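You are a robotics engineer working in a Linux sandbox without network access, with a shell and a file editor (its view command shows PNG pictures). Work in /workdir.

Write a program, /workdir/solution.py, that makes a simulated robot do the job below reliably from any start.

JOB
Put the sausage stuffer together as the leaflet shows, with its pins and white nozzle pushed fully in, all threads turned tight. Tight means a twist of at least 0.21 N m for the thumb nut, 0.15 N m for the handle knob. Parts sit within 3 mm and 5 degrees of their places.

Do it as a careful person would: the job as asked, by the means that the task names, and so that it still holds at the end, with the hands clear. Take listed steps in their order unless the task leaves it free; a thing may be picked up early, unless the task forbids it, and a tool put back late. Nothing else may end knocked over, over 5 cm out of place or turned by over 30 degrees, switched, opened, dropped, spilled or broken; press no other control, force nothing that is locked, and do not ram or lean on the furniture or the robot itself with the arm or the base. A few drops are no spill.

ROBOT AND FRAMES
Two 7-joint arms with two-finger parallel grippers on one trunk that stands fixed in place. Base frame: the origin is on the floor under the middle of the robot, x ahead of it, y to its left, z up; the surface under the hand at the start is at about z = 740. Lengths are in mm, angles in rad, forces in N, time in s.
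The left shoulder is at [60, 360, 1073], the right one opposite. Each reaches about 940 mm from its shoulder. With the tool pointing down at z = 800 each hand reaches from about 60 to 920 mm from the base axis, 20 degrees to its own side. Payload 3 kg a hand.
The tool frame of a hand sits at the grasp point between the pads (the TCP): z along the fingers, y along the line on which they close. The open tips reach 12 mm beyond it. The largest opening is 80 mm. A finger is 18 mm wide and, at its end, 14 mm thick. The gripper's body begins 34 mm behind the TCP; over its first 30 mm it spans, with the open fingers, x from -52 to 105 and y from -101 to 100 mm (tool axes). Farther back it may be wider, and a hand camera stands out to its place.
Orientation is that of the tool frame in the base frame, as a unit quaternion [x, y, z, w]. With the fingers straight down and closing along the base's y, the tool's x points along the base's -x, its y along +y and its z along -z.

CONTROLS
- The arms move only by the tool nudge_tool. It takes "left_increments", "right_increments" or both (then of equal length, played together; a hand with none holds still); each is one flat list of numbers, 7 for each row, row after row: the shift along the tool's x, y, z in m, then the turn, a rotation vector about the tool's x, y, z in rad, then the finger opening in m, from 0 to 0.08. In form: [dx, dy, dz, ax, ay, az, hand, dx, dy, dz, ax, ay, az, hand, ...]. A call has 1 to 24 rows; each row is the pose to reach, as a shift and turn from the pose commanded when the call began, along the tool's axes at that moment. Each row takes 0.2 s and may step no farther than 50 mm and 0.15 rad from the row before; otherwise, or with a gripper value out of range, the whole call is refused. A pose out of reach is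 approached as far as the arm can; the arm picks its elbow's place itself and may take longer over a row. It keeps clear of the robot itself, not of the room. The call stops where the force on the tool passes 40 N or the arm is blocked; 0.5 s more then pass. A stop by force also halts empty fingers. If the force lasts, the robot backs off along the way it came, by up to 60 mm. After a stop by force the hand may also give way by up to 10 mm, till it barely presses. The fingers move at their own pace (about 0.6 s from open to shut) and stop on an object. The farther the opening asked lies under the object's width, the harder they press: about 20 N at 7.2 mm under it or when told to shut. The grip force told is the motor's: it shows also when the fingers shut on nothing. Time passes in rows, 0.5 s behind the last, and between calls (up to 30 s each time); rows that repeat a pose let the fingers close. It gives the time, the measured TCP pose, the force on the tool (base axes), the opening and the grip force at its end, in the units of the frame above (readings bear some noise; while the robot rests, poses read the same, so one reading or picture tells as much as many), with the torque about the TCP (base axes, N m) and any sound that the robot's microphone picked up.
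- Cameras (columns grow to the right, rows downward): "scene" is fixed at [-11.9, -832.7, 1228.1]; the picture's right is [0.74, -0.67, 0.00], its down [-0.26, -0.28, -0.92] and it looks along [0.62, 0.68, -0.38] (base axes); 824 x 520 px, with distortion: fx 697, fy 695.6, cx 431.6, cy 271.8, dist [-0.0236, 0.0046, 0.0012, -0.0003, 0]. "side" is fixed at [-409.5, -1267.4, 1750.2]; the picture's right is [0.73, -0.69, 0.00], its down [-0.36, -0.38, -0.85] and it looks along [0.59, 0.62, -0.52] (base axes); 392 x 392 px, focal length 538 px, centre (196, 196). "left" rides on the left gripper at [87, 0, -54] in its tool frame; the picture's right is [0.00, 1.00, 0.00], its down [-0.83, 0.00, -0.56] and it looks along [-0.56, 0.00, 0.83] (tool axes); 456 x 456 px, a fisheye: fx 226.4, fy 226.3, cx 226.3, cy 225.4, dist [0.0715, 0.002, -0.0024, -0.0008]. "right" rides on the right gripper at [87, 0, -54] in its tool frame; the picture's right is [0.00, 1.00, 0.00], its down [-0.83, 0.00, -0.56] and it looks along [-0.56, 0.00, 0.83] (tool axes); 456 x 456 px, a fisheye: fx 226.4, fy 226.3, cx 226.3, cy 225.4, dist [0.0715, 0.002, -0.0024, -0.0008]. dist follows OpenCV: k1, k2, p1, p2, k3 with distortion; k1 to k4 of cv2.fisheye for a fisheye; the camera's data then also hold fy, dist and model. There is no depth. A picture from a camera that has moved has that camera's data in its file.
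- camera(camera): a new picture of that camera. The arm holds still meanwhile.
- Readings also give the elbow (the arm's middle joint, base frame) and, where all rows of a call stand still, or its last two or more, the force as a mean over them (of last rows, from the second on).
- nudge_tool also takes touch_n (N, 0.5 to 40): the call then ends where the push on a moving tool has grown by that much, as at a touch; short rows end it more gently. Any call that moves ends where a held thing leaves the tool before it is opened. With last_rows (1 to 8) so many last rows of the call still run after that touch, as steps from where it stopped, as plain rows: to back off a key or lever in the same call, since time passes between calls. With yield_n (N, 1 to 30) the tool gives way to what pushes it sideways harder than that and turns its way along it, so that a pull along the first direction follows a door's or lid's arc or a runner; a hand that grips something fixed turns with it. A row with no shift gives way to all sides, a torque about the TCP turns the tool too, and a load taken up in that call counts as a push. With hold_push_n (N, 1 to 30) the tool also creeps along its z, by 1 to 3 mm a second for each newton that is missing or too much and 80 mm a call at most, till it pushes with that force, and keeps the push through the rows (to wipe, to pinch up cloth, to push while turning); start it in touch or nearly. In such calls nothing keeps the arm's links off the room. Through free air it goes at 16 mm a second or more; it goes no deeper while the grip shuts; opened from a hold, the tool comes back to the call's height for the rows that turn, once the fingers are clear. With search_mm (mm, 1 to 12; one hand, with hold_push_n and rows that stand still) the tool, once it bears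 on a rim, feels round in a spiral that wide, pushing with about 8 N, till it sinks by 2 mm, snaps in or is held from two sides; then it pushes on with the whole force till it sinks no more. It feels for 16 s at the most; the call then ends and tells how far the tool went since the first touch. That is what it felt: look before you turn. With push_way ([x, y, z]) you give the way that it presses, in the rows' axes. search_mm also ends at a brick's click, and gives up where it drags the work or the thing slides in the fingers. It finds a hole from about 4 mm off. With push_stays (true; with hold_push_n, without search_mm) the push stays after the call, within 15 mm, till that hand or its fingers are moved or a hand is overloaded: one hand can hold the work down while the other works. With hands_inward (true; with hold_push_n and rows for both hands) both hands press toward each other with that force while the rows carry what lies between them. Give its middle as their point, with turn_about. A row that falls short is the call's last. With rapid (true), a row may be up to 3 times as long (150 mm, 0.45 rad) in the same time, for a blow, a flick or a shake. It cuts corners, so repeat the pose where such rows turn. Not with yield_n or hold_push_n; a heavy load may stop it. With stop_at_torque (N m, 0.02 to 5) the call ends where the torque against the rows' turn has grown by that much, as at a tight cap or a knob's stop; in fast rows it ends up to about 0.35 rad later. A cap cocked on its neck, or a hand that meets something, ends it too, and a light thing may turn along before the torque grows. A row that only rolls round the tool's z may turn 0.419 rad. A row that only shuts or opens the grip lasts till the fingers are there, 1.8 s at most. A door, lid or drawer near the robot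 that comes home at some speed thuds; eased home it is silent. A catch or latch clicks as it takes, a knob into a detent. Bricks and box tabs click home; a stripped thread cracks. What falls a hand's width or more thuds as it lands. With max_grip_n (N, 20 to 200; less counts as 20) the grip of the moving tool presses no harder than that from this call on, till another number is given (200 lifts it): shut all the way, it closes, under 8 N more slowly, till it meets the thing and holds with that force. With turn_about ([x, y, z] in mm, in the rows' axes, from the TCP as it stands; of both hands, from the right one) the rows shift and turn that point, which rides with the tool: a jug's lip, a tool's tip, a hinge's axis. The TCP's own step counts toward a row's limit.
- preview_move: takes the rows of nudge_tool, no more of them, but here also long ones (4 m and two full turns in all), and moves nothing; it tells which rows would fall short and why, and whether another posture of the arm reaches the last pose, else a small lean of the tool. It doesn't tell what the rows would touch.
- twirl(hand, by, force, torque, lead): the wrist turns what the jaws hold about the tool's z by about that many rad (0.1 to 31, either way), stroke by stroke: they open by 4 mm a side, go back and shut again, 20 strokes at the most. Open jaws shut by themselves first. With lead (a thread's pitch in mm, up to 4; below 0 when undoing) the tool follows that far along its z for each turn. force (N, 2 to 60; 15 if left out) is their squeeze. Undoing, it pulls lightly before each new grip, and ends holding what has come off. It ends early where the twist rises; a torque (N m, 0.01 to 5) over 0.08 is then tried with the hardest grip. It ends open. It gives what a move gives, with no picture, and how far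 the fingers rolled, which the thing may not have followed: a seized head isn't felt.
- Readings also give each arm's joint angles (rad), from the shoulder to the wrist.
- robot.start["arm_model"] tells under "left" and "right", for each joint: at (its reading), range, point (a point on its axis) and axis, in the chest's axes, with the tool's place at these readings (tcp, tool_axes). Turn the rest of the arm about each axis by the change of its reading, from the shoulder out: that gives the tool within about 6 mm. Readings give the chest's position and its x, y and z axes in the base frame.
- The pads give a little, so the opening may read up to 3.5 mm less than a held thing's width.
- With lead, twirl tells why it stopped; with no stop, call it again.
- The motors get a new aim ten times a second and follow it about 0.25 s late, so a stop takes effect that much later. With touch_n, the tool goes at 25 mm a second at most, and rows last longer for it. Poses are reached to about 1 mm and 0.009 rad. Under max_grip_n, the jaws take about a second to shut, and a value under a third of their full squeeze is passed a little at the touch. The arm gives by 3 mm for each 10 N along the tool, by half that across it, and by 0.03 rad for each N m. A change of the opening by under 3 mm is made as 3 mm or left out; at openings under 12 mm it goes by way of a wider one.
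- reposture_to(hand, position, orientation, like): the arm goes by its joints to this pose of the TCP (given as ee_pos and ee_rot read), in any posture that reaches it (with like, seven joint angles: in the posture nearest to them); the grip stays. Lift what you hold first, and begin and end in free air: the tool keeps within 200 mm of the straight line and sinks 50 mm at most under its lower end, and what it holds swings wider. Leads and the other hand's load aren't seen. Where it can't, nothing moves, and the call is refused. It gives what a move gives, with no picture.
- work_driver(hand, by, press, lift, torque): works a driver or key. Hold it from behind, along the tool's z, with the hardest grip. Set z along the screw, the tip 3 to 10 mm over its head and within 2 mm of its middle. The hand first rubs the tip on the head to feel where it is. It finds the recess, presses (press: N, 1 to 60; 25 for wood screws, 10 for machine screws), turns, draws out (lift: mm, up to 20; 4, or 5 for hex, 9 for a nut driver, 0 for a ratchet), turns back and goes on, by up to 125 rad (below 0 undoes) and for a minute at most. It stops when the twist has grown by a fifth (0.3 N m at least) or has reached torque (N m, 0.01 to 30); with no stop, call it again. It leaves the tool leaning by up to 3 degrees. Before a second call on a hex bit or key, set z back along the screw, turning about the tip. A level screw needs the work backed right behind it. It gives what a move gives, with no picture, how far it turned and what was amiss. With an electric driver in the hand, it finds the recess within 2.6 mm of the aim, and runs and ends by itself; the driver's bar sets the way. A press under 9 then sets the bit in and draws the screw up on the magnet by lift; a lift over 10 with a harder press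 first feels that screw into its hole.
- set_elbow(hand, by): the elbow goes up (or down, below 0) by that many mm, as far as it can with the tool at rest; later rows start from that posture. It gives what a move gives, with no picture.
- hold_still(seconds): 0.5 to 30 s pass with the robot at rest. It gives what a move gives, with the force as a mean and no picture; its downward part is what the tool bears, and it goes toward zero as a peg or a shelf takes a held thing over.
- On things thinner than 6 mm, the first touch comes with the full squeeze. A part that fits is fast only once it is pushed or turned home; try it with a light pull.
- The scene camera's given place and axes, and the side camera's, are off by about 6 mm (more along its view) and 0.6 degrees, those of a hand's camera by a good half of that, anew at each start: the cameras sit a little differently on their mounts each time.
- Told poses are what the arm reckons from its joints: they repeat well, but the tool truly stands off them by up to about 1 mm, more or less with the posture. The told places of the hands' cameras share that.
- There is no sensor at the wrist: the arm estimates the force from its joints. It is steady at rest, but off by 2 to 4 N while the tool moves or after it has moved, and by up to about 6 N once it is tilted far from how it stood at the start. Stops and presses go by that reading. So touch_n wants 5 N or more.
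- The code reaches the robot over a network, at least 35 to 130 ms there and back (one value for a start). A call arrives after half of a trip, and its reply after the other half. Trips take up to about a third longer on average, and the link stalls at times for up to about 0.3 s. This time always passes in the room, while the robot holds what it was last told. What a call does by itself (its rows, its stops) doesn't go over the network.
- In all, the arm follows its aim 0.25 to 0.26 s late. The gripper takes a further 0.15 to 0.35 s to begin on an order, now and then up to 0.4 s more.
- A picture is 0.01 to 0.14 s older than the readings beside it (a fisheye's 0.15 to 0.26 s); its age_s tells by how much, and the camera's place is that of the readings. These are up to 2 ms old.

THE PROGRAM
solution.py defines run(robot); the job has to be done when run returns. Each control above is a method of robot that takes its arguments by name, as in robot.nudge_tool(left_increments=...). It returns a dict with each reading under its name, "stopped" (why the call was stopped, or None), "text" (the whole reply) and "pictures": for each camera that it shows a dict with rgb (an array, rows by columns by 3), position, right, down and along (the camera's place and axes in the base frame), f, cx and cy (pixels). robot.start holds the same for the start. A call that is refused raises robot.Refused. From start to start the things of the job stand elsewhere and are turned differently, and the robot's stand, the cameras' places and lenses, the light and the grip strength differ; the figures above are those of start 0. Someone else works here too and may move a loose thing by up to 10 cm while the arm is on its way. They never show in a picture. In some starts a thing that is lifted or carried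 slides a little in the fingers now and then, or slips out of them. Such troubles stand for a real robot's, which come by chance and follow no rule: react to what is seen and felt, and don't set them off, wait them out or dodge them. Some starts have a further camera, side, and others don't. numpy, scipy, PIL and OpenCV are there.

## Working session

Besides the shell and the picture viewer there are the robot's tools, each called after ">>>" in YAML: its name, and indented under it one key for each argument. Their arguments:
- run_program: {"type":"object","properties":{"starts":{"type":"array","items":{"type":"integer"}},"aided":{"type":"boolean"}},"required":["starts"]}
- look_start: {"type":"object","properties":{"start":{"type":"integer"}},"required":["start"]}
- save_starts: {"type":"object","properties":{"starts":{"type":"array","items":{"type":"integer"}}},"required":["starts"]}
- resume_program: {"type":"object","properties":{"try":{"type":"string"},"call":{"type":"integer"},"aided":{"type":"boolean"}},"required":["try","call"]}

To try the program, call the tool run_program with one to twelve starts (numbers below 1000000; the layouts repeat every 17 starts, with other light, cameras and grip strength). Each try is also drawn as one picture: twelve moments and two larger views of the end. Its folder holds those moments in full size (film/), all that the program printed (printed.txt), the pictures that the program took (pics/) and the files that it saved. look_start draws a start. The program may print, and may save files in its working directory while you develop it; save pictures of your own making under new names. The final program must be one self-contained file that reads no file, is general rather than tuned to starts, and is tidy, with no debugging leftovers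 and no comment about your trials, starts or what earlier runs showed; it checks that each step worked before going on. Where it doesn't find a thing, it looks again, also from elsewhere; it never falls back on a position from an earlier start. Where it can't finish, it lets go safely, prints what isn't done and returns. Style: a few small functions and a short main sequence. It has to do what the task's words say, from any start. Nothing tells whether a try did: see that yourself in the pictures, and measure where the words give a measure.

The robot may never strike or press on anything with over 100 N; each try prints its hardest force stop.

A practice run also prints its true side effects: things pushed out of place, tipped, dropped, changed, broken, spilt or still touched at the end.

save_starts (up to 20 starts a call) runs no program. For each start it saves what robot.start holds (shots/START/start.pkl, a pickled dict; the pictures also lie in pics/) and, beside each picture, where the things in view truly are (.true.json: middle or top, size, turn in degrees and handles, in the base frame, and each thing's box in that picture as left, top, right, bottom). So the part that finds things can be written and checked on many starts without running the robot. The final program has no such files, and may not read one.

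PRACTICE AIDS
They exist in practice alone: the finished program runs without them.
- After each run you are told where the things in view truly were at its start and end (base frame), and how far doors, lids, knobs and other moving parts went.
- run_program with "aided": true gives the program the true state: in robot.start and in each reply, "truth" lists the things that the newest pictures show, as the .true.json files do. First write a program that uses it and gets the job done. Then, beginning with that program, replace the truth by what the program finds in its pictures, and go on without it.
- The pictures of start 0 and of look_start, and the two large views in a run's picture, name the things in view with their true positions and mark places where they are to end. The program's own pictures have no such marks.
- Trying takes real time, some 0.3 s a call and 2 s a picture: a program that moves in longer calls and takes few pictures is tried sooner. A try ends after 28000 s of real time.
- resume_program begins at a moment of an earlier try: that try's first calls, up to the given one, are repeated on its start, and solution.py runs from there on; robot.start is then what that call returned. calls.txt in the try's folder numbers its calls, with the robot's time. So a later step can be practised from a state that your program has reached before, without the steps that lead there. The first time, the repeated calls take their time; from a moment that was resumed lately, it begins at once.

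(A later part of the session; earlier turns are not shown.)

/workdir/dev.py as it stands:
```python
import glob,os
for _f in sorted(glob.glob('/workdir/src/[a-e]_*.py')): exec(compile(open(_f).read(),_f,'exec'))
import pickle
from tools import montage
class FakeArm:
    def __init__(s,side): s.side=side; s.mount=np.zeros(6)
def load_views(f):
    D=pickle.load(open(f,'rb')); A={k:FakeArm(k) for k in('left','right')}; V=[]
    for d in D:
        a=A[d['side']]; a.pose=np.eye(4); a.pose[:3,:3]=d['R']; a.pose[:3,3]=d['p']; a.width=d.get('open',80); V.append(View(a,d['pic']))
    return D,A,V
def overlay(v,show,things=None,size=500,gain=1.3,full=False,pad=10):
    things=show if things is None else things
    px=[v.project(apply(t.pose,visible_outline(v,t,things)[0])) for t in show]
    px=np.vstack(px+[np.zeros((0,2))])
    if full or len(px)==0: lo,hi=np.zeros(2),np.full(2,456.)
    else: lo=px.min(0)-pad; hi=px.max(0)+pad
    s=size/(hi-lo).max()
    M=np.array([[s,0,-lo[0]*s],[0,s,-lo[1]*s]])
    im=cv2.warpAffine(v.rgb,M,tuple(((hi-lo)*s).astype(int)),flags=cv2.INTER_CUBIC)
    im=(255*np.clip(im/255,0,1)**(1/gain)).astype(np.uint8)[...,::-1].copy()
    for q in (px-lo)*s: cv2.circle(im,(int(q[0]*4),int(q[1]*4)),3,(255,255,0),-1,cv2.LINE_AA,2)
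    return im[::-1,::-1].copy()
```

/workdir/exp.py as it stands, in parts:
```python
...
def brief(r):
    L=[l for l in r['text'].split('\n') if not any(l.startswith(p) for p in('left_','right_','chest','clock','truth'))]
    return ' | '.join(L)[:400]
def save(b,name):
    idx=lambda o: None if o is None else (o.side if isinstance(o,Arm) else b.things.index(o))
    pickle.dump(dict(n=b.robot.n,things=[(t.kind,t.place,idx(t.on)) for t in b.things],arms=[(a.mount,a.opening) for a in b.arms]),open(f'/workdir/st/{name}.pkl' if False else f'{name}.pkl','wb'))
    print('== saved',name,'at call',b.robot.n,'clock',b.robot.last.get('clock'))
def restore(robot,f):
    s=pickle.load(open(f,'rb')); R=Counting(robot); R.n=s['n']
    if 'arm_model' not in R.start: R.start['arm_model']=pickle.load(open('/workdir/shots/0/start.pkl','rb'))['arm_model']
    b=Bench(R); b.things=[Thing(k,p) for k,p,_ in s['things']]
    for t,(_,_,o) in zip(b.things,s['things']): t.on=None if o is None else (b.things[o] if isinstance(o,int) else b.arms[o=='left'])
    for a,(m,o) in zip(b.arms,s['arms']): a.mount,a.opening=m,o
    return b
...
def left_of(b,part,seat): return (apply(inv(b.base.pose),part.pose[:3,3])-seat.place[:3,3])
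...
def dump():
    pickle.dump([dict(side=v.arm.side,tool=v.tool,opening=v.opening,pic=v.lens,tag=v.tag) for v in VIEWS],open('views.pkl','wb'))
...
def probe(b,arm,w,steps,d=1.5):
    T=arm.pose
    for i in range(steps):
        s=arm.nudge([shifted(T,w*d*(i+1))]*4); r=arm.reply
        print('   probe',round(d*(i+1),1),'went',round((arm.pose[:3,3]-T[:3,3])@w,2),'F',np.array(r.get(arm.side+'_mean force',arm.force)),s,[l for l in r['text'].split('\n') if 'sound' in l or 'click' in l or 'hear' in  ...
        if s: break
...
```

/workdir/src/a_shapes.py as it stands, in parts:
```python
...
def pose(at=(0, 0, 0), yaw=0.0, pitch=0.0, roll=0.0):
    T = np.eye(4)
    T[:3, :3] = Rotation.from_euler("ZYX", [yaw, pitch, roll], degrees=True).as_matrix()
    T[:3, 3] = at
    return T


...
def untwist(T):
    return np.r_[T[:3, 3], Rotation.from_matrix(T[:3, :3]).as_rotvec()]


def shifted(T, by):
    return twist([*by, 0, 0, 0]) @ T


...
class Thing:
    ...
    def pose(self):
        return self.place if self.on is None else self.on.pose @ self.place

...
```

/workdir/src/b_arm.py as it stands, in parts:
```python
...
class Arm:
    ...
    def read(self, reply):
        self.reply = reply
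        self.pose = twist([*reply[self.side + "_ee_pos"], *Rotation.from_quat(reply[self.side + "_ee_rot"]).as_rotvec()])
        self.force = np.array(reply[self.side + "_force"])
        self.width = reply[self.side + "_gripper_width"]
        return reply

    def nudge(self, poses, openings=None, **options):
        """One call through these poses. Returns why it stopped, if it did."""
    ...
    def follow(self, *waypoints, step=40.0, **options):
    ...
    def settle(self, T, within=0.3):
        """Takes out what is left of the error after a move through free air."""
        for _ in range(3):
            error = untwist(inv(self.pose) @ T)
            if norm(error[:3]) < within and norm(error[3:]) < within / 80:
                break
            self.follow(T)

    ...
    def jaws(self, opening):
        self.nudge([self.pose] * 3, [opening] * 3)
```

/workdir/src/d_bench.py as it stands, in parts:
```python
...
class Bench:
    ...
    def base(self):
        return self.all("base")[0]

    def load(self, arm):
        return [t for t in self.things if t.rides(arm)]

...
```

View /workdir/v/m.png

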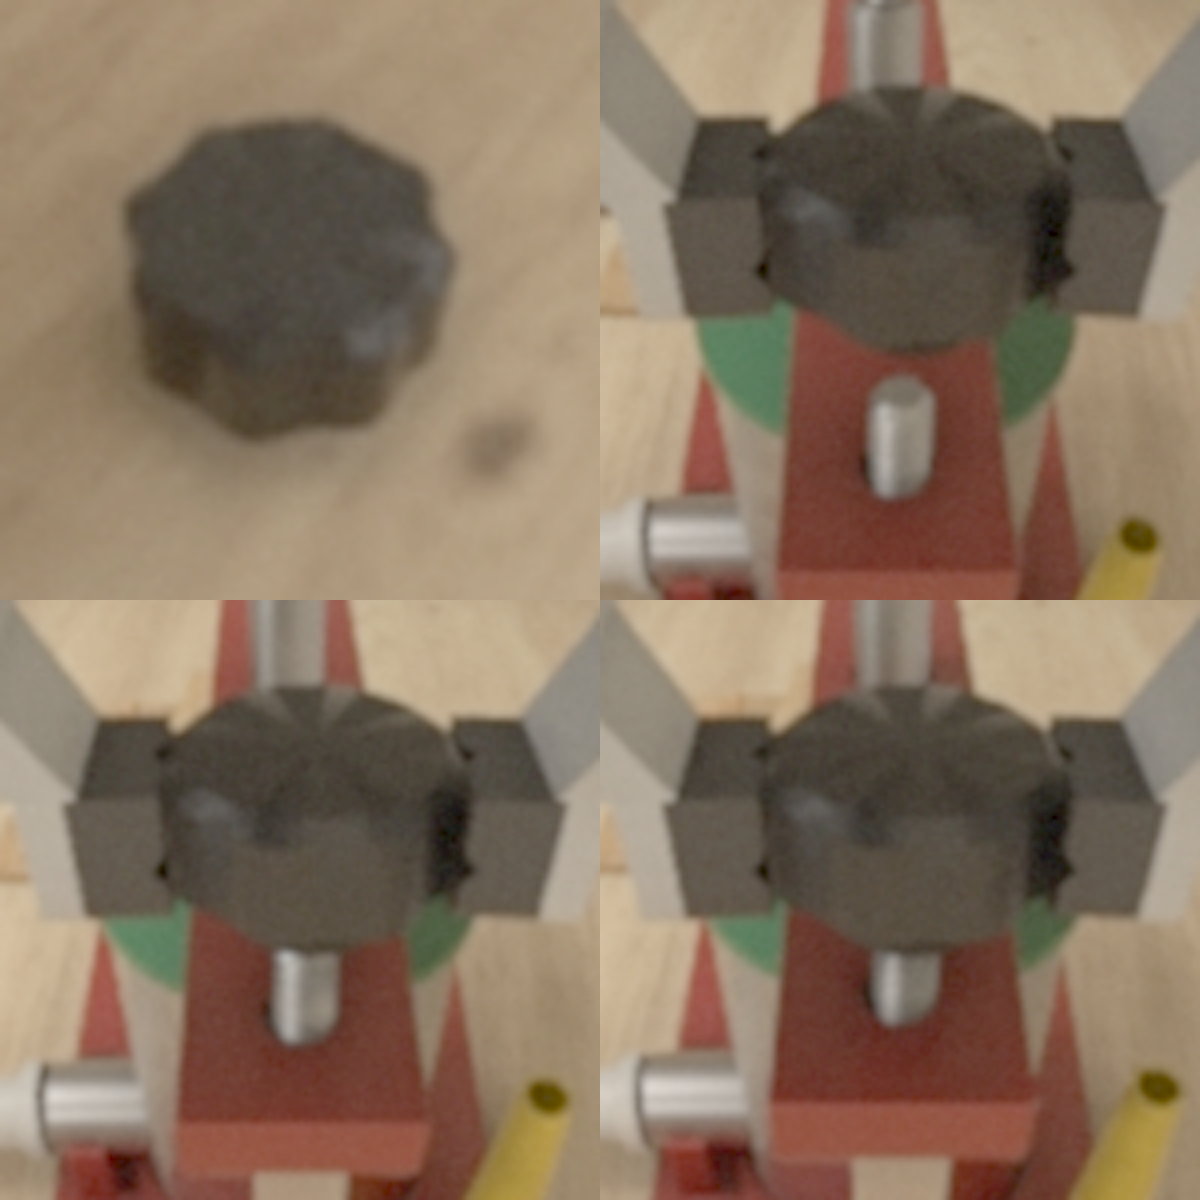

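```bash
cd /workdir && cat >> exp.py <<'E'
def nutstate(b,arm,kind='thumb nut'):
    r=b.robot.camera(camera=arm.side)
    print('     ',[(t['centre'],t['yaw'],t['tilt'],t['foot_top_z']) for t in b.robot.truth if t['name']==kind and t['centre'][2]>800])
E
cat > solution.py <<'E'
exec(open('/workdir/exp.py').read())
def run(robot):
    b=restore(robot,'/workdir/runs/022_start16/nut2.pkl'); R,L=b.arms
    try:
        arm=R; arm.read(b.robot.hold_still(seconds=0.5)); seat=SEATS[11]; part=b.load(arm)[0]
        arm.follow(shifted(arm.pose,UP*3))
        arm.settle(shifted(arm.pose,b.base.pose[:3,0]*2.0),0.2); nutstate(b,arm)
        s=arm.follow(shifted(arm.pose,-UP*12),step=6,touch_n=6); print(s,left_of(b,part,seat),arm.force); nutstate(b,arm)
        probe(b,arm,-UP,3,1.0); nutstate(b,arm); save(b,'on')
        T=arm.pose
        for i in range(3):
            s=arm.nudge([arm.pose@pose(yaw=a) for a in (10,20,20)],hold_push_n=5); print(s,left_of(b,part,seat),arm.force,arm.reply['right_moment'],brief(arm.reply)); nutstate(b,arm)
        probe(b,arm,UP,4,1.0); nutstate(b,arm)
    finally: dump()
E
```

```text
(no output)
```

>>> resume_program:
  try: "022_start16"
  call: 454
  aided: true

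```text
start 16: the program ran to its end; ended at 642 s after 23 calls; force stops 0; side effects: stuff nut is still touched; picture: runs/023_start16/film.png
truly, at the start (base frame, mm): stuffer base middle [641.0, -36.0, 768.0], turned -91.0 degrees; column middle [620.0, 245.0, 834.0], turned -95.0 degrees; lock pin middle [531.0, -205.0, 748.0], turned 172.0 degrees; column middle [616.0, 190.0, 834.0], turned -95.0 degrees; lock pin middle [659.0, -223.0, 748.0], turned -116.0 degrees; stuffer barrel middle [746.0, -371.0, 797.0], turned -173.0 degrees; wide nozzle middle [547.0, 203.0, 770.0], turned -76.0 degrees; plunger middle [464.0, -474.0, 850.0], turned -43.0 degrees; barrel cover middle [476.0, -19.0, 754.0], turned 178.0 degrees; cross bar middle [718.0, 263.0, 746.0], turned 94.0 degrees; plunger handle middle [445.0, 218.0, 748.0], turned 180.0 degrees; narrow nozzle middle [611.0, 138.0, 827.0], turned -95.0 degrees; thumb nut middle [592.0, -260.0, 751.0], turned -159.0 degrees; thumb nut middle [449.0, 145.0, 751.0], turned 111.0 degrees; handle knob middle [455.0, -146.0, 752.0], turned 165.0 degrees; parts holder middle [579.0, 198.0, 767.0], turned -95.0 degrees
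truly, at the end (base frame, mm): stuffer base middle [652.0, -35.0, 768.0], turned -88.0 degrees; column middle [660.0, -123.0, 845.0], turned -89.0 degrees; lock pin middle [648.0, -123.0, 781.0], turned -88.0 degrees; column middle [653.0, 53.0, 844.0], turned -88.0 degrees; lock pin middle [642.0, 53.0, 780.0], turned -89.0 degrees; stuffer barrel middle [641.0, -35.0, 813.0], turned -88.0 degrees; wide nozzle middle [549.0, -39.0, 777.0], turned -65.0 degrees; plunger middle [655.0, -35.0, 870.0], turned -39.0 degrees; barrel cover middle [656.0, -34.0, 878.0], turned -133.0 degrees; cross bar middle [656.0, -35.0, 913.0], turned 93.0 degrees; plunger handle middle [445.0, 218.0, 748.0], turned 180.0 degrees; narrow nozzle middle [708.0, -99.0, 813.0], turned -178.0 degrees; thumb nut middle [661.0, -123.0, 937.0], turned -76.0 degrees; thumb nut middle [449.0, 145.0, 751.0], turned 111.0 degrees; handle knob middle [455.0, -146.0, 752.0], turned 165.0 degrees; leaflet middle [912.0, 35.0, 873.0], turned -90.0 degrees
      [([661.0, -123.0, 944.0], -15.0, 1, [932.0, 955.0])]
stopped in row 2 (right hand): the force on the tool changed by as much as was asked; the commanded pose now lies on the row's line, as far along as the tool got [1.91 0.17 8.22] [-0.5 -1.   1.1]
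      [([660.0, -122.0, 936.0], -15.0, 0, [925.0, 947.0])]
   probe 1.0 went 0.0 F [-1.66 -0.52  3.42] None []
   probe 2.0 went -0.1 F [-0.91 -1.71  8.23] None []
   probe 3.0 went 0.0 F [-3.3  -1.44 13.25] None []
      [([660.0, -122.0, 936.0], -16.0, 0, [925.0, 947.0])]
== saved on at call 466 clock None
None [ 2.15 -0.4   8.12] [-1.9 -0.4  5.3] [0.15, 0.27, 0.01] right joints allow a turn about the tool's z of: [2.967, -3.316]
      [([660.0, -122.0, 936.0], -36.0, 0, [925.0, 947.0])]
None [ 2.39 -0.19  8.02] [-3.2 -0.5  3.2] [0.29, 0.26, -0.08] right joints allow a turn about the tool's z of: [2.618, -3.665]
      [([660.0, -122.0, 936.0], -56.0, 0, [925.0, 947.0])]
None [ 2.   -0.25  7.92] [-3.9 -1.6  4.5] [0.23, -0.12, -0.14] right joints allow a turn about the tool's z of: [2.269, -4.014]
      [([660.0, -122.0, 936.0], -76.0, 0, [925.0, 947.0])]
   probe 1.0 went 0.0 F [-3.67 -1.64  4.14] None []
   probe 2.0 went 0.1 F [-2.92 -1.63 -0.75] None []
   probe 3.0 went 1.6 F [-0.7  -0.06 -6.74] None []
   probe 4.0 went 1.6 F [ -1.67   0.11 -11.8 ] None []
      [([661.0, -123.0, 937.0], -76.0, 1, [926.0, 948.0])]
```

```bash
cd /workdir && cat > solution.py <<'E'
exec(open('/workdir/exp.py').read())
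def run(robot):
    b=restore(robot,'/workdir/runs/023_start16/on.pkl'); R,L=b.arms
    try:
        arm=R; arm.read(b.robot.hold_still(seconds=0.5)); seat=SEATS[11]; part=b.load(arm)[0]
        T=shifted(arm.pose,UP*0.5); a0=0
        for i in range(22):
            s=arm.nudge([shifted(T,-UP*0.5*(a-a0)/120)@pose(yaw=a) for a in list(range(a0+20,61,20))],[0]*((60-a0)//20),stop_at_torque=0.3)
            ang=np.degrees(untwist(inv(T)@arm.pose)[5])
            print(i,s,'ang %.0f'%ang,arm.pose[:3,3],'F',arm.force,'M',arm.reply['right_moment'],arm.width,arm.reply['clock']); 
            if i%3==0 or s: nutstate(b,arm)
            if s: save(b,'tight'); print(arm.reply['text']); break
            T=shifted(T,-UP*0.5*(60-a0)/120); a0=-60
            here=arm.pose
            s=arm.nudge([here]*2+[T@pose(yaw=a) for a in range(40,-61,-20)]+[T@pose(yaw=-60)]*3,[42]*9+[0]*2)
            print('   back',s,'F',arm.force,'M',arm.reply['right_moment'],arm.width,arm.reply['right_gripper_force'])
    finally: dump()
E
```

```text
(no output)
```

>>> resume_program:
  try: "023_start16"
  call: 466
  aided: true

```text
start 16: the program crashed; ended at 640 s after 5 calls; force stops 0; side effects: stuff nut is still touched; picture: runs/024_start16/film.png
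truly, at the start (base frame, mm): stuffer base middle [641.0, -36.0, 768.0], turned -91.0 degrees; column middle [620.0, 245.0, 834.0], turned -95.0 degrees; lock pin middle [531.0, -205.0, 748.0], turned 172.0 degrees; column middle [616.0, 190.0, 834.0], turned -95.0 degrees; lock pin middle [659.0, -223.0, 748.0], turned -116.0 degrees; stuffer barrel middle [746.0, -371.0, 797.0], turned -173.0 degrees; wide nozzle middle [547.0, 203.0, 770.0], turned -76.0 degrees; plunger middle [464.0, -474.0, 850.0], turned -43.0 degrees; barrel cover middle [476.0, -19.0, 754.0], turned 178.0 degrees; cross bar middle [718.0, 263.0, 746.0], turned 94.0 degrees; plunger handle middle [445.0, 218.0, 748.0], turned 180.0 degrees; narrow nozzle middle [611.0, 138.0, 827.0], turned -95.0 degrees; thumb nut middle [592.0, -260.0, 751.0], turned -159.0 degrees; thumb nut middle [449.0, 145.0, 751.0], turned 111.0 degrees; handle knob middle [455.0, -146.0, 752.0], turned 165.0 degrees; parts holder middle [579.0, 198.0, 767.0], turned -95.0 degrees
truly, at the end (base frame, mm): stuffer base middle [652.0, -35.0, 768.0], turned -88.0 degrees; column middle [659.0, -123.0, 844.0], turned -88.0 degrees; lock pin middle [648.0, -123.0, 780.0], turned -88.0 degrees; column middle [654.0, 53.0, 844.0], turned -88.0 degrees; lock pin middle [642.0, 53.0, 780.0], turned -89.0 degrees; stuffer barrel middle [641.0, -35.0, 813.0], turned -88.0 degrees; wide nozzle middle [549.0, -39.0, 777.0], turned -65.0 degrees; plunger middle [655.0, -35.0, 870.0], turned -39.0 degrees; barrel cover middle [656.0, -34.0, 878.0], turned -133.0 degrees; cross bar middle [656.0, -35.0, 912.0], turned 92.0 degrees; plunger handle middle [445.0, 218.0, 748.0], turned 180.0 degrees; narrow nozzle middle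 [708.0, -99.0, 813.0], turned -178.0 degrees; thumb nut middle [659.0, -122.0, 936.0], turned -77.0 degrees; thumb nut middle [449.0, 145.0, 751.0], turned 111.0 degrees; handle knob middle [455.0, -146.0, 752.0], turned 165.0 degrees; leaflet middle [912.0, 35.0, 873.0], turned -90.0 degrees
0 None ang 60 [ 660.9 -123.7  940.5] F [-1.7 -0.6 10. ] M [0.14, 0.19, -0.06] 30.2 635.1
      [([661.0, -122.0, 936.0], -77.0, 1, [925.0, 947.0])]
   back None F [-0.4 -1.   2.1] M [0.08, -0.02, 0.01] 32.0 25.8
Traceback (most recent call last):
  File "solution.py", line 8, in run
    s=arm.nudge([shifted(T,-UP*0.5*(a-a0)/120)@pose(yaw=a) for a in list(range(a0+20,61,20))],[0]*((60-a0)//20),stop_at_torque=0.3)
  File "/workdir/src/b_arm.py", line 41, in nudge
    return self.read(self.robot.nudge_tool(**{self.side + "_increments": [float(v) for v in rows]}, **options))["stopped"]
                     ~~~~~~~~~~~~~~~~~~~~~^^^^^^^^^^^^^^^^^^^^^^^^^^^^^^^^^^^^^^^^^^^^^^^^^^^^^^^^^^^^^^^^^^^^
  File "<string>", line 13, in g
Refused: row 1 steps farther than a row can; nothing moved
```

```bash
cd /workdir && cat >> exp.py <<'E'
def roll(arm,angles,openings,lead=0,**o):
    rows=[]
    for a,w in zip(angles,openings): rows+=[0,0,lead*a/360e3,0,0,float(np.radians(a)),w/1000]; arm.opening=w
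    return arm.read(arm.robot.nudge_tool(**{arm.side+'_increments':rows},**o))['stopped']
E
cat > solution.py <<'E'
exec(open('/workdir/exp.py').read())
def run(robot):
    b=restore(robot,'/workdir/runs/023_start16/on.pkl'); R,L=b.arms
    try:
        arm=R; arm.read(b.robot.hold_still(seconds=0.5)); seat=SEATS[11]; part=b.load(arm)[0]
        arm.follow(shifted(arm.pose,UP*0.5))
        T=arm.pose; n=3
        for i in range(25):
            s=roll(arm,[22.5*(k+1) for k in range(n)],[0]*n,1.5,stop_at_torque=0.3); n=6
            ang=np.degrees(untwist(inv(T)@arm.pose)[5])
            print(i,s,'ang %.0f'%ang,arm.pose[:3,3],'F',arm.force,'M',arm.reply['right_moment'],arm.width,arm.reply['clock']); 
            if i%3==0 or s: nutstate(b,arm)
            if s: save(b,'tight'); print(arm.reply['text']); break
            s=roll(arm,[0,0]+[-22.5*(k+1) for k in range(6)]+[-135]*3,[42]*9+[0]*2)
            print('   back',s,'F',arm.force,'M',arm.reply['right_moment'],arm.width,arm.reply['right_gripper_force'])
    finally: dump()
E
```

```text
(no output)
```

>>> resume_program:
  try: "023_start16"
  call: 466
  aided: true

```text
start 16: the program ran to its end; ended at 693 s after 25 calls; force stops 0; side effects: stuff nut is still touched; picture: runs/025_start16/film.png
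truly, at the start (base frame, mm): stuffer base middle [641.0, -36.0, 768.0], turned -91.0 degrees; column middle [620.0, 245.0, 834.0], turned -95.0 degrees; lock pin middle [531.0, -205.0, 748.0], turned 172.0 degrees; column middle [616.0, 190.0, 834.0], turned -95.0 degrees; lock pin middle [659.0, -223.0, 748.0], turned -116.0 degrees; stuffer barrel middle [746.0, -371.0, 797.0], turned -173.0 degrees; wide nozzle middle [547.0, 203.0, 770.0], turned -76.0 degrees; plunger middle [464.0, -474.0, 850.0], turned -43.0 degrees; barrel cover middle [476.0, -19.0, 754.0], turned 178.0 degrees; cross bar middle [718.0, 263.0, 746.0], turned 94.0 degrees; plunger handle middle [445.0, 218.0, 748.0], turned 180.0 degrees; narrow nozzle middle [611.0, 138.0, 827.0], turned -95.0 degrees; thumb nut middle [592.0, -260.0, 751.0], turned -159.0 degrees; thumb nut middle [449.0, 145.0, 751.0], turned 111.0 degrees; handle knob middle [455.0, -146.0, 752.0], turned 165.0 degrees; parts holder middle [579.0, 198.0, 767.0], turned -95.0 degrees
truly, at the end (base frame, mm): stuffer base middle [652.0, -35.0, 768.0], turned -88.0 degrees; column middle [660.0, -122.0, 844.0], turned -88.0 degrees; lock pin middle [648.0, -123.0, 780.0], turned -88.0 degrees; column middle [654.0, 53.0, 844.0], turned -88.0 degrees; lock pin middle [642.0, 53.0, 780.0], turned -89.0 degrees; stuffer barrel middle [641.0, -35.0, 813.0], turned -88.0 degrees; wide nozzle middle [549.0, -40.0, 777.0], turned -66.0 degrees; plunger middle [656.0, -35.0, 870.0], turned -39.0 degrees; barrel cover middle [656.0, -35.0, 878.0], turned -131.0 degrees; cross bar middle [656.0, -34.0, 912.0], turned 92.0 degrees; plunger handle middle [445.0, 218.0, 748.0], turned 180.0 degrees; narrow nozzle middle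 [708.0, -99.0, 813.0], turned -178.0 degrees; thumb nut middle [660.0, -121.0, 932.0], turned 160.0 degrees; thumb nut middle [449.0, 145.0, 751.0], turned 111.0 degrees; handle knob middle [455.0, -146.0, 752.0], turned 165.0 degrees; leaflet middle [912.0, 35.0, 873.0], turned -90.0 degrees
 M [0.32, -0.03, -0.08] 30.0 642.6
   back None F [ 0.  -2.2  2.2] M [0.11, -0.08, -0.09] 29.8 26.2
2 None ang 68 [ 660.5 -124.1  934.6] F [-2.5  0.3  4. ] M [0.2, 0.14, -0.09] 29.5 648.8
   back None F [-2.  -0.5  2.8] M [0.1, -0.25, -0.04] 29.5 26.1
3 None ang 68 [ 659.6 -123.1  933.6] F [-3.6  0.1  2.5] M [0.29, 0.15, -0.02] 29.5 655.0
      [([660.0, -122.0, 935.0], -133.0, 0, [923.0, 946.0])]
   back None F [-2.6 -0.9  1.9] M [0.16, -0.28, -0.07] 29.5 26.4
4 None ang 68 [ 659.9 -123.4  933.4] F [-4.3  0.8  2.7] M [0.4, 0.11, 0.03] 29.5 661.7
   back None F [-0.5 -0.9  1. ] M [0.06, -0.04, -0.07] 29.5 26.0
5 None ang 68 [ 660.1 -123.6  932.4] F [-1.8 -0.3  2.1] M [0.43, 0.46, 0.09] 29.5 668.5
   back None F [-1.2 -1.5  1.3] M [0.09, -0.19, -0.1] 29.5 26.0
6 None ang 68 [ 660.2 -123.6  932.1] F [-2.9  0.5  3.8] M [0.15, 0.08, -0.06] 29.5 675.1
      [([661.0, -122.0, 933.0], -178.0, 1, [922.0, 944.0])]
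   back None F [-1.2 -1.2  1.4] M [0.06, -0.1, -0.03] 29.5 26.3
7 None ang 68 [ 660.  -123.3  931.3] F [-4.1 -0.9  0.9] M [0.35, -0.03, 0.01] 29.5 681.4
   back None F [-0.2 -1.5  0.2] M [0.17, -0.05, -0.08] 29.5 26.0
8 None ang 68 [ 659.7 -123.4  930.6] F [-4.9 -0.4  2.9] M [0.03, 0.08, -0.03] 29.5 687.2
   back None F [-1.2  0.1  0.8] M [0.15, -0.18, -0.05] 29.5 25.9
9 stopped in row 6 (right hand): the torque grew by the amount asked; the commanded pose is now the measured one ang 45 [ 659.8 -123.3  930.9] F [ 0.7 -1.8  1.8] M [0.11, -0.07, -0.06] 29.5 693.2
      [([660.0, -121.0, 932.0], 160.0, 1, [921.0, 943.0])]
== saved tight at call 491 clock None
clock: 693.2
left_ee_pos: [588.1, 439.6, 1100.8]
left_ee_rot: [-0.001, 1.0, 0.001, 0.003]
left_force: [-1.0, -1.1, -2.6]
left_moment: [0.21, 0.0, 0.12]
left_gripper_width: 55.8
left_gripper_force: 0.1
left_joint angles: [-0.093, -0.065, -0.056, 2.068, -0.005, 1.133, -0.145]
left_elbow: [121.1, 369.9, 1393.9]
right_ee_pos: [659.8, -123.3, 930.9]
right_ee_rot: [-0.405, 0.914, -0.006, -0.004]
right_force: [0.7, -1.8, 1.8]
right_moment: [0.11, -0.07, -0.06]
right_gripper_width: 29.5
right_gripper_force: 26.1
right_joint angles: [0.033, 0.478, 0.382, 1.817, -0.236, 0.897, -0.307]
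right_elbow: [271.9, -322.1, 1318.0]
right joints allow a turn about the tool's z of: [2.618, -3.665]
chest position: [-0.1, 0.3, 1073.1]
chest axes: [[1.0, 0.0001, 0.0001], [-0.0001, 1.0, -0.0001], [-0.0001, 0.0001, 1.0]]
stopped in row 6 (right hand): the torque grew by the amount asked; the commanded pose is now the measured one
```

```bash
cd /workdir && cat > solution.py <<'E'
exec(open('/workdir/exp.py').read())
def run(robot):
    b=restore(robot,'/workdir/runs/025_start16/tight.pkl'); R,L=b.arms
    try:
        arm=R; arm.read(b.robot.hold_still(seconds=0.5)); seat=SEATS[11]; part=b.load(arm)[0]
        T=arm.pose@pose(yaw=-45)
        s=roll(arm,[0,0]+[-22.5*(k+1) for k in range(5)]+[-112.5]*3,[42]*8+[0]*2)
        for i in range(9):
            s=roll(arm,[22.5*(k+1) for k in range(6)],[0]*6,1.25,stop_at_torque=0.7)
            ang=np.degrees(untwist(inv(T)@arm.pose)[5])
            print(i,s,'ang %.0f'%ang,arm.pose[:3,3],'F',arm.force,'M',arm.reply['right_moment'],arm.width,arm.reply['clock'],brief(arm.reply)[50:]); 
            nutstate(b,arm)
            if s:
                for k in range(6):
                    s=roll(arm,[3,3,3],[0]*3); print('  more',np.degrees(untwist(inv(T)@arm.pose)[5]).round(1),arm.reply['right_moment'],arm.width,brief(arm.reply)[50:]); nutstate(b,arm)
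                break
            s=roll(arm,[0,0]+[-22.5*(k+1) for k in range(6)]+[-135]*3,[42]*9+[0]*2)
            if i==3: save(b,'near')
    finally: dump()
E
```

```text
(no output)
```

>>> resume_program:
  try: "025_start16"
  call: 491
  aided: true

```text
start 16: the program ran to its end; ended at 748 s after 31 calls; force stops 0; side effects: stuff bar is still touched; picture: runs/026_start16/film.png
truly, at the start (base frame, mm): stuffer base middle [641.0, -36.0, 768.0], turned -91.0 degrees; column middle [620.0, 245.0, 834.0], turned -95.0 degrees; lock pin middle [531.0, -205.0, 748.0], turned 172.0 degrees; column middle [616.0, 190.0, 834.0], turned -95.0 degrees; lock pin middle [659.0, -223.0, 748.0], turned -116.0 degrees; stuffer barrel middle [746.0, -371.0, 797.0], turned -173.0 degrees; wide nozzle middle [547.0, 203.0, 770.0], turned -76.0 degrees; plunger middle [464.0, -474.0, 850.0], turned -43.0 degrees; barrel cover middle [476.0, -19.0, 754.0], turned 178.0 degrees; cross bar middle [718.0, 263.0, 746.0], turned 94.0 degrees; plunger handle middle [445.0, 218.0, 748.0], turned 180.0 degrees; narrow nozzle middle [611.0, 138.0, 827.0], turned -95.0 degrees; thumb nut middle [592.0, -260.0, 751.0], turned -159.0 degrees; thumb nut middle [449.0, 145.0, 751.0], turned 111.0 degrees; handle knob middle [455.0, -146.0, 752.0], turned 165.0 degrees; parts holder middle [579.0, 198.0, 767.0], turned -95.0 degrees
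truly, at the end (base frame, mm): stuffer base middle [629.0, -73.0, 768.0], turned -66.0 degrees; column middle [668.0, -151.0, 844.0], turned -66.0 degrees; lock pin middle [654.0, -159.0, 779.0], turned -64.0 degrees; column middle [598.0, 10.0, 844.0], turned -66.0 degrees; lock pin middle [582.0, 2.0, 779.0], turned -64.0 degrees; stuffer barrel middle [619.0, -77.0, 813.0], turned -66.0 degrees; wide nozzle middle [533.0, -115.0, 776.0], turned -51.0 degrees; plunger middle [633.0, -70.0, 870.0], turned -16.0 degrees; barrel cover middle [634.0, -71.0, 878.0], turned -110.0 degrees; cross bar middle [633.0, -69.0, 912.0], turned 113.0 degrees; plunger handle middle [445.0, 218.0, 748.0], turned 180.0 degrees; narrow nozzle middle [705.0, -111.0, 813.0], turned -166.0 degrees; thumb nut middle [668.0, -151.0, 931.0], turned -8.0 degrees; thumb nut middle [449.0, 145.0, 751.0], turned 111.0 degrees; handle knob middle [455.0, -146.0, 752.0], turned 165.0 degrees; leaflet middle [912.0, 35.0, 873.0], turned -90.0 degrees
0 None ang 68 [ 659.6 -123.3  930.4] F [-1.5  1.4  1.4] M [0.5, -0.12, -0.1] 32.0 700.2 2.269, -4.014]
      [([660.0, -122.0, 931.0], 25.0, 0, [920.0, 943.0])]
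1 None ang 68 [ 659.3 -123.   930.5] F [-0.4  2.3  4. ] M [0.21, 0.08, 0.0] 32.0 705.7 2.269, -4.014]
      [([660.0, -121.0, 931.0], -110.0, 1, [920.0, 942.0])]
2 None ang 67 [ 665.5 -132.   933.9] F [  9.3 -12.9  11.7] M [0.15, 0.13, 0.09] 0.0 711.4 2.269, -4.014]
      [([638.0, -112.0, 931.0], -8.0, 2, [920.0, 943.0])]
3 None ang 68 [ 659.4 -119.8  931.8] F [-2.2  6.   6.7] M [-0.04, -0.21, -0.09] 0.0 718.5 2.269, -4.014]
      [([664.0, -152.0, 932.0], 177.0, 2, [920.0, 944.0])]
== saved near at call 505 clock 728.0
4 None ang 68 [ 659.3 -120.1  930.6] F [-0.7  5.9  7.5] M [-0.05, -0.21, 0.01] 0.0 729.7 2.269, -4.014]
      [([664.0, -153.0, 932.0], 33.0, 1, [920.0, 943.0])]
5 stopped in row 3 (right hand): the held thing left the tool; the commanded pose is now the measured one ang -18 [ 657.5 -124.1  927.9] F [-3.1 -1.3  1.3] M [-0.02, -0.09, 0.19] 32.2 740.8 3.665, -2.618] | stopped in row 3 (right hand): the held thing left the tool; the commanded pose is now the measured one
      [([668.0, -151.0, 931.0], -8.0, 0, [920.0, 942.0])]
  more -15.8 [-0.06, 0.03, 0.63] 32.8 3.665, -2.618]
      [([667.0, -152.0, 931.0], -8.0, 0, [920.0, 942.0])]
  more -13.0 [-0.02, -0.04, 0.71] 33.8 4.014, -2.793]
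      [([668.0, -151.0, 931.0], -8.0, 0, [920.0, 942.0])]
  more -10.2 [-0.04, 0.13, 0.84] 35.0 3.491, -2.793]
      [([668.0, -151.0, 931.0], -8.0, 0, [920.0, 942.0])]
  more -7.3 [-0.02, 0.02, 0.94] 36.2 3.491, -2.793]
      [([667.0, -151.0, 931.0], -8.0, 0, [920.0, 942.0])]
  more -4.6 [0.07, 0.16, 1.01] 37.5 3.491, -2.967]
      [([667.0, -151.0, 931.0], -8.0, 0, [920.0, 942.0])]
  more -1.4 [0.07, -0.01, 1.05] 39.0 3.316, -2.967]
      [([668.0, -151.0, 931.0], -8.0, 0, [920.0, 942.0])]
```

```bash
cd /workdir && cat > solution.py <<'E'
exec(open('/workdir/exp.py').read())
def run(robot):
    b=restore(robot,'/workdir/runs/025_start16/tight.pkl'); R,L=b.arms
    try:
        arm=R; arm.read(b.robot.hold_still(seconds=0.5)); seat=SEATS[11]; part=b.load(arm)[0]
        arm.jaws(42); arm.follow(shifted(arm.pose,UP*8))
        T=arm.pose@pose(yaw=-45)
        s=roll(arm,[-22.5*(k+1) for k in range(5)]+[-112.5]*3,[42]*6+[0]*2)
        for i in range(10):
            s=roll(arm,[22.5*(k+1) for k in range(6)],[0]*6,0,stop_at_torque=0.7)
            ang=np.degrees(untwist(inv(T)@arm.pose)[5])
            print(i,s,'ang %.0f'%ang,arm.pose[:3,3],'F',arm.force,'M',arm.reply['right_moment'],arm.width,arm.reply['clock'],brief(arm.reply)[70:]); 
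            nutstate(b,arm)
            if s:
                for k in range(6):
                    s=roll(arm,[3,3,3],[0]*3); print('  more',np.degrees(untwist(inv(T)@arm.pose)[5]).round(1),arm.reply['right_moment'],arm.width,brief(arm.reply)[70:]); nutstate(b,arm)
                break
            s=roll(arm,[0,0]+[-22.5*(k+1) for k in range(6)]+[-135]*3,[42]*9+[0]*2)
            save(b,'near%d'%i)
    finally: dump()
E
```

```text
(no output)
```

>>> resume_program:
  try: "025_start16"
  call: 491
  aided: true

```text
start 16: the program ran to its end; ended at 765 s after 34 calls; force stops 0; side effects: stuff nut is still touched; picture: runs/027_start16/film.png
truly, at the start (base frame, mm): stuffer base middle [641.0, -36.0, 768.0], turned -91.0 degrees; column middle [620.0, 245.0, 834.0], turned -95.0 degrees; lock pin middle [531.0, -205.0, 748.0], turned 172.0 degrees; column middle [616.0, 190.0, 834.0], turned -95.0 degrees; lock pin middle [659.0, -223.0, 748.0], turned -116.0 degrees; stuffer barrel middle [746.0, -371.0, 797.0], turned -173.0 degrees; wide nozzle middle [547.0, 203.0, 770.0], turned -76.0 degrees; plunger middle [464.0, -474.0, 850.0], turned -43.0 degrees; barrel cover middle [476.0, -19.0, 754.0], turned 178.0 degrees; cross bar middle [718.0, 263.0, 746.0], turned 94.0 degrees; plunger handle middle [445.0, 218.0, 748.0], turned 180.0 degrees; narrow nozzle middle [611.0, 138.0, 827.0], turned -95.0 degrees; thumb nut middle [592.0, -260.0, 751.0], turned -159.0 degrees; thumb nut middle [449.0, 145.0, 751.0], turned 111.0 degrees; handle knob middle [455.0, -146.0, 752.0], turned 165.0 degrees; parts holder middle [579.0, 198.0, 767.0], turned -95.0 degrees
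truly, at the end (base frame, mm): stuffer base middle [652.0, -35.0, 768.0], turned -88.0 degrees; column middle [659.0, -123.0, 844.0], turned -89.0 degrees; lock pin middle [648.0, -123.0, 780.0], turned -89.0 degrees; column middle [654.0, 53.0, 844.0], turned -88.0 degrees; lock pin middle [642.0, 53.0, 780.0], turned -89.0 degrees; stuffer barrel middle [641.0, -35.0, 813.0], turned -88.0 degrees; wide nozzle middle [549.0, -40.0, 777.0], turned -68.0 degrees; plunger middle [656.0, -35.0, 870.0], turned -39.0 degrees; barrel cover middle [656.0, -35.0, 878.0], turned -132.0 degrees; cross bar middle [656.0, -34.0, 912.0], turned 92.0 degrees; plunger handle middle [445.0, 218.0, 748.0], turned 180.0 degrees; narrow nozzle middle [708.0, -99.0, 813.0], turned -178.0 degrees; thumb nut middle [659.0, -123.0, 929.0], turned -43.0 degrees; thumb nut middle [449.0, 145.0, 751.0], turned 111.0 degrees; handle knob middle [455.0, -146.0, 752.0], turned 165.0 degrees; leaflet middle [912.0, 35.0, 873.0], turned -90.0 degrees
0 None ang 68 [ 659.4 -123.5  938.6] F [-1.9  1.   1.5] M [0.04, 0.12, -0.02] 31.2 701.9 
      [([660.0, -122.0, 931.0], 25.0, 0, [920.0, 942.0])]
== saved near0 at call 498 clock 706.4
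1 None ang 67 [ 659.6 -123.3  938.2] F [ 0.2 -0.4  0.7] M [0.2, 0.2, -0.03] 31.2 708.2 
      [([659.0, -122.0, 931.0], -110.0, 0, [920.0, 942.0])]
== saved near1 at call 501 clock 712.9
2 None ang 67 [ 659.3 -123.2  937.8] F [-1.5 -1.4  1.2] M [0.33, 0.06, -0.05] 31.2 715.4 
      [([659.0, -122.0, 931.0], 115.0, 0, [920.0, 942.0])]
== saved near2 at call 504 clock 720.8
3 None ang 67 [ 659.  -123.6  938.7] F [-0.3  2.2  3.7] M [0.0, 0.07, 0.12] 31.5 722.5 
      [([659.0, -122.0, 930.0], -20.0, 0, [919.0, 941.0])]
== saved near3 at call 507 clock 727.0
4 None ang 67 [ 659.3 -123.2  938.3] F [-1.2  0.4  1.7] M [0.23, 0.09, -0.05] 31.5 728.8 
      [([659.0, -122.0, 930.0], -155.0, 0, [919.0, 941.0])]
== saved near4 at call 510 clock 733.4
5 None ang 67 [ 659.5 -123.6  938.4] F [-1.   0.1  2.1] M [0.34, 0.04, 0.04] 31.5 735.1 
      [([659.0, -123.0, 929.0], 70.0, 0, [918.0, 940.0])]
== saved near5 at call 513 clock 739.5
6 None ang 67 [ 659.1 -123.6  938.4] F [-2.  -0.2  2.7] M [0.06, -0.18, -0.1] 30.0 742.1 
      [([659.0, -123.0, 929.0], -35.0, 0, [918.0, 940.0])]
== saved near6 at call 516 clock 746.2
7 None ang 67 [ 659.5 -123.4  938.1] F [-0.3 -1.2  1.7] M [0.39, -0.04, 0.18] 29.5 748.4 
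      [([659.0, -123.0, 929.0], -41.0, 0, [918.0, 940.0])]
== saved near7 at call 519 clock 752.5
8 None ang 67 [ 659.7 -123.2  938.4] F [1.6 1.1 1.3] M [0.09, 0.0, 0.16] 29.2 755.0 
      [([658.0, -123.0, 929.0], -41.0, 0, [918.0, 940.0])]
== saved near8 at call 522 clock 759.0
9 None ang 67 [ 659.3 -123.5  938.2] F [-0.4  0.7  2.2] M [0.02, 0.07, 0.09] 29.2 761.2 
      [([658.0, -123.0, 929.0], -43.0, 0, [918.0, 940.0])]
== saved near9 at call 525 clock 765.3
```

```bash
cd /workdir && cat > solution.py <<'E'
exec(open('/workdir/exp.py').read())
def run(robot):
    b=restore(robot,'/workdir/runs/027_start16/near5.pkl'); R,L=b.arms
    try:
        arm=R; arm.read(b.robot.hold_still(seconds=0.5)); T=arm.pose
        s=roll(arm,[22.5,45,60],[0]*3)
        for k in range(22):
            s=roll(arm,[3.5]*3,[0]*3); print('  more',np.degrees(untwist(inv(T)@arm.pose)[5]).round(1),arm.reply['right_moment'],arm.width,brief(arm.reply)[70:],end=''); nutstate(b,arm)
        s=roll(arm,[0,0]+[-22.5*(k+1) for k in range(5)]+[-112.5],[42]*8)
        print(arm.reply['right_joint angles'],arm.reply['right_moment'])
        r=arm.read(b.robot.twirl(hand='right',by=1.0,force=60,torque=0.3,lead=1.25)); print(r['text']); nutstate(b,arm)
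    finally: dump()
E
```

```text
(no output)
```

>>> resume_program:
  try: "027_start16"
  call: 513
  aided: true

```text
start 16: the program ran to its end; ended at 787 s after 49 calls; force stops 0; side effects: none; picture: runs/028_start16/film.png
truly, at the start (base frame, mm): stuffer base middle [641.0, -36.0, 768.0], turned -91.0 degrees; column middle [620.0, 245.0, 834.0], turned -95.0 degrees; lock pin middle [531.0, -205.0, 748.0], turned 172.0 degrees; column middle [616.0, 190.0, 834.0], turned -95.0 degrees; lock pin middle [659.0, -223.0, 748.0], turned -116.0 degrees; stuffer barrel middle [746.0, -371.0, 797.0], turned -173.0 degrees; wide nozzle middle [547.0, 203.0, 770.0], turned -76.0 degrees; plunger middle [464.0, -474.0, 850.0], turned -43.0 degrees; barrel cover middle [476.0, -19.0, 754.0], turned 178.0 degrees; cross bar middle [718.0, 263.0, 746.0], turned 94.0 degrees; plunger handle middle [445.0, 218.0, 748.0], turned 180.0 degrees; narrow nozzle middle [611.0, 138.0, 827.0], turned -95.0 degrees; thumb nut middle [592.0, -260.0, 751.0], turned -159.0 degrees; thumb nut middle [449.0, 145.0, 751.0], turned 111.0 degrees; handle knob middle [455.0, -146.0, 752.0], turned 165.0 degrees; parts holder middle [579.0, 198.0, 767.0], turned -95.0 degrees
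truly, at the end (base frame, mm): stuffer base middle [652.0, -35.0, 768.0], turned -88.0 degrees; column middle [659.0, -123.0, 844.0], turned -89.0 degrees; lock pin middle [648.0, -123.0, 780.0], turned -89.0 degrees; column middle [654.0, 53.0, 844.0], turned -88.0 degrees; lock pin middle [642.0, 53.0, 780.0], turned -89.0 degrees; stuffer barrel middle [641.0, -35.0, 813.0], turned -88.0 degrees; wide nozzle middle [549.0, -40.0, 777.0], turned -69.0 degrees; plunger middle [656.0, -35.0, 870.0], turned -39.0 degrees; barrel cover middle [656.0, -35.0, 878.0], turned -132.0 degrees; cross bar middle [656.0, -34.0, 912.0], turned 92.0 degrees; plunger handle middle [445.0, 218.0, 748.0], turned 180.0 degrees; narrow nozzle middle [708.0, -99.0, 813.0], turned -178.0 degrees; thumb nut middle [659.0, -123.0, 929.0], turned -41.0 degrees; thumb nut middle [449.0, 145.0, 751.0], turned 111.0 degrees; handle knob middle [455.0, -146.0, 752.0], turned 165.0 degrees; leaflet middle [912.0, 35.0, 873.0], turned -90.0 degrees
.0], -14.0, 0, [918.0, 940.0])]
  more 87.7 [-0.03, -0.21, 0.06] 31.5       [([659.0, -123.0, 929.0], -17.0, 0, [918.0, 940.0])]
  more 91.0 [-0.08, -0.16, 0.14] 31.2       [([659.0, -123.0, 929.0], -20.0, 0, [918.0, 940.0])]
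  more 94.8 [0.05, -0.29, 0.18] 31.2       [([659.0, -123.0, 929.0], -23.0, 0, [918.0, 940.0])]
  more 98.3 [-0.01, -0.15, 0.14] 31.2       [([659.0, -123.0, 929.0], -23.0, 0, [918.0, 940.0])]
  more 102.0 [0.07, -0.04, 0.13] 31.0       [([659.0, -123.0, 929.0], -23.0, 0, [918.0, 940.0])]
  more 105.5 [0.18, -0.04, 0.14] 30.8       [([659.0, -123.0, 929.0], -23.0, 0, [918.0, 940.0])]
  more 109.0 [0.06, 0.09, 0.07] 30.2       [([659.0, -123.0, 929.0], -23.0, 0, [918.0, 940.0])]
  more 112.4 [0.02, 0.05, -0.01] 29.8       [([659.0, -123.0, 929.0], -23.0, 0, [918.0, 940.0])]
  more 115.9 [0.27, -0.05, 0.16] 29.2       [([659.0, -123.0, 929.0], -23.0, 0, [918.0, 940.0])]
  more 119.1 [0.1, -0.12, 0.21] 29.2       [([659.0, -123.0, 929.0], -26.0, 0, [918.0, 940.0])]
  more 122.6 [0.17, -0.2, 0.31] 29.2       [([659.0, -123.0, 929.0], -30.0, 0, [918.0, 940.0])]
  more 125.9 [0.24, -0.11, 0.35] 29.2       [([659.0, -123.0, 929.0], -33.0, 0, [918.0, 940.0])]
  more 129.3 [-0.07, 0.07, 0.3] 29.2       [([659.0, -123.0, 929.0], -36.0, 0, [918.0, 940.0])]
  more 132.8 [0.04, 0.12, 0.41] 29.2       [([659.0, -123.0, 929.0], -39.0, 0, [918.0, 940.0])]
  more 136.2 [0.07, -0.02, 0.46] 29.5       [([659.0, -123.0, 929.0], -41.0, 0, [918.0, 940.0])]
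[-0.176, 0.525, 0.625, 1.799, -0.384, 0.953, -1.756] [-0.03, 0.02, 0.01]
clock: 787.1
left_ee_pos: [588.2, 439.5, 1100.8]
left_ee_rot: [-0.001, 1.0, 0.001, 0.003]
left_force: [-0.4, 0.2, -1.9]
left_mean force: [-0.42, 0.24, -1.83]
left_moment: [-0.06, 0.14, 0.05]
left_gripper_width: 55.8
left_gripper_force: 0.0
left_joint angles: [-0.093, -0.065, -0.056, 2.068, -0.005, 1.133, -0.145]
left_elbow: [121.3, 370.1, 1394.1]
right_ee_pos: [659.8, -123.6, 938.2]
right_ee_rot: [0.849, -0.528, 0.003, 0.004]
right_force: [-0.7, -0.6, 0.9]
right_mean force: [-0.7, -0.39, 0.85]
right_moment: [0.02, -0.11, 0.01]
right_gripper_width: 48.2
right_gripper_force: 0.0
right_joint angles: [-0.124, 0.503, 0.564, 1.812, -0.34, 0.925, -1.438]
right_elbow: [277.0, -342.9, 1316.1]
chest position: [-0.0, 0.2, 1073.1]
chest axes: [[1.0, 0.0, 0.0], [0.0, 1.0, 0.0], [0.0, 0.0, 1.0]]
fingers rolled: 0.297
strokes: 2
stopped: the twist at the wrist rose to the torque asked for
      [([659.0, -123.0, 929.0], -41.0, 0, [918.0, 940.0])]
```

```bash
cd /workdir && cat > solution.py <<'E'
exec(open('/workdir/exp.py').read())
def run(robot):
    b=restore(robot,'/workdir/runs/023_start16/on.pkl'); R,L=b.arms
    try:
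        arm=R; arm.read(b.robot.hold_still(seconds=0.5)); seat=SEATS[11]; part=b.load(arm)[0]
        arm.follow(shifted(arm.pose,UP*1.5))
        T=arm.pose
        s=roll(arm,[22.5,45,67.5],[0]*3,1.25); arm.jaws(42)
        for i in range(22):
            arm.follow(T@pose(yaw=-67.5)); t0=arm.reply['clock']
            r=arm.read(b.robot.twirl(hand='right',by=2.356,force=60,torque=0.3,lead=1.25)); arm.opening=arm.width
            print(i,'ang %.0f'%np.degrees(untwist(inv(T)@arm.pose)[5]),arm.pose[:3,3],arm.width,'%.1f s'%(r['clock']-t0),r['text'].split('\n')[-3:],r['stopped'],end=''); nutstate(b,arm)
            if r['stopped'] and 'twist' in r['stopped']: break
        arm.follow(T); part.put(b.base.pose@seat.place,b.base); arm.follow(shifted(T,UP*70)); save(b,'s11')
    finally: dump()
E
```

```text
(no output)
```

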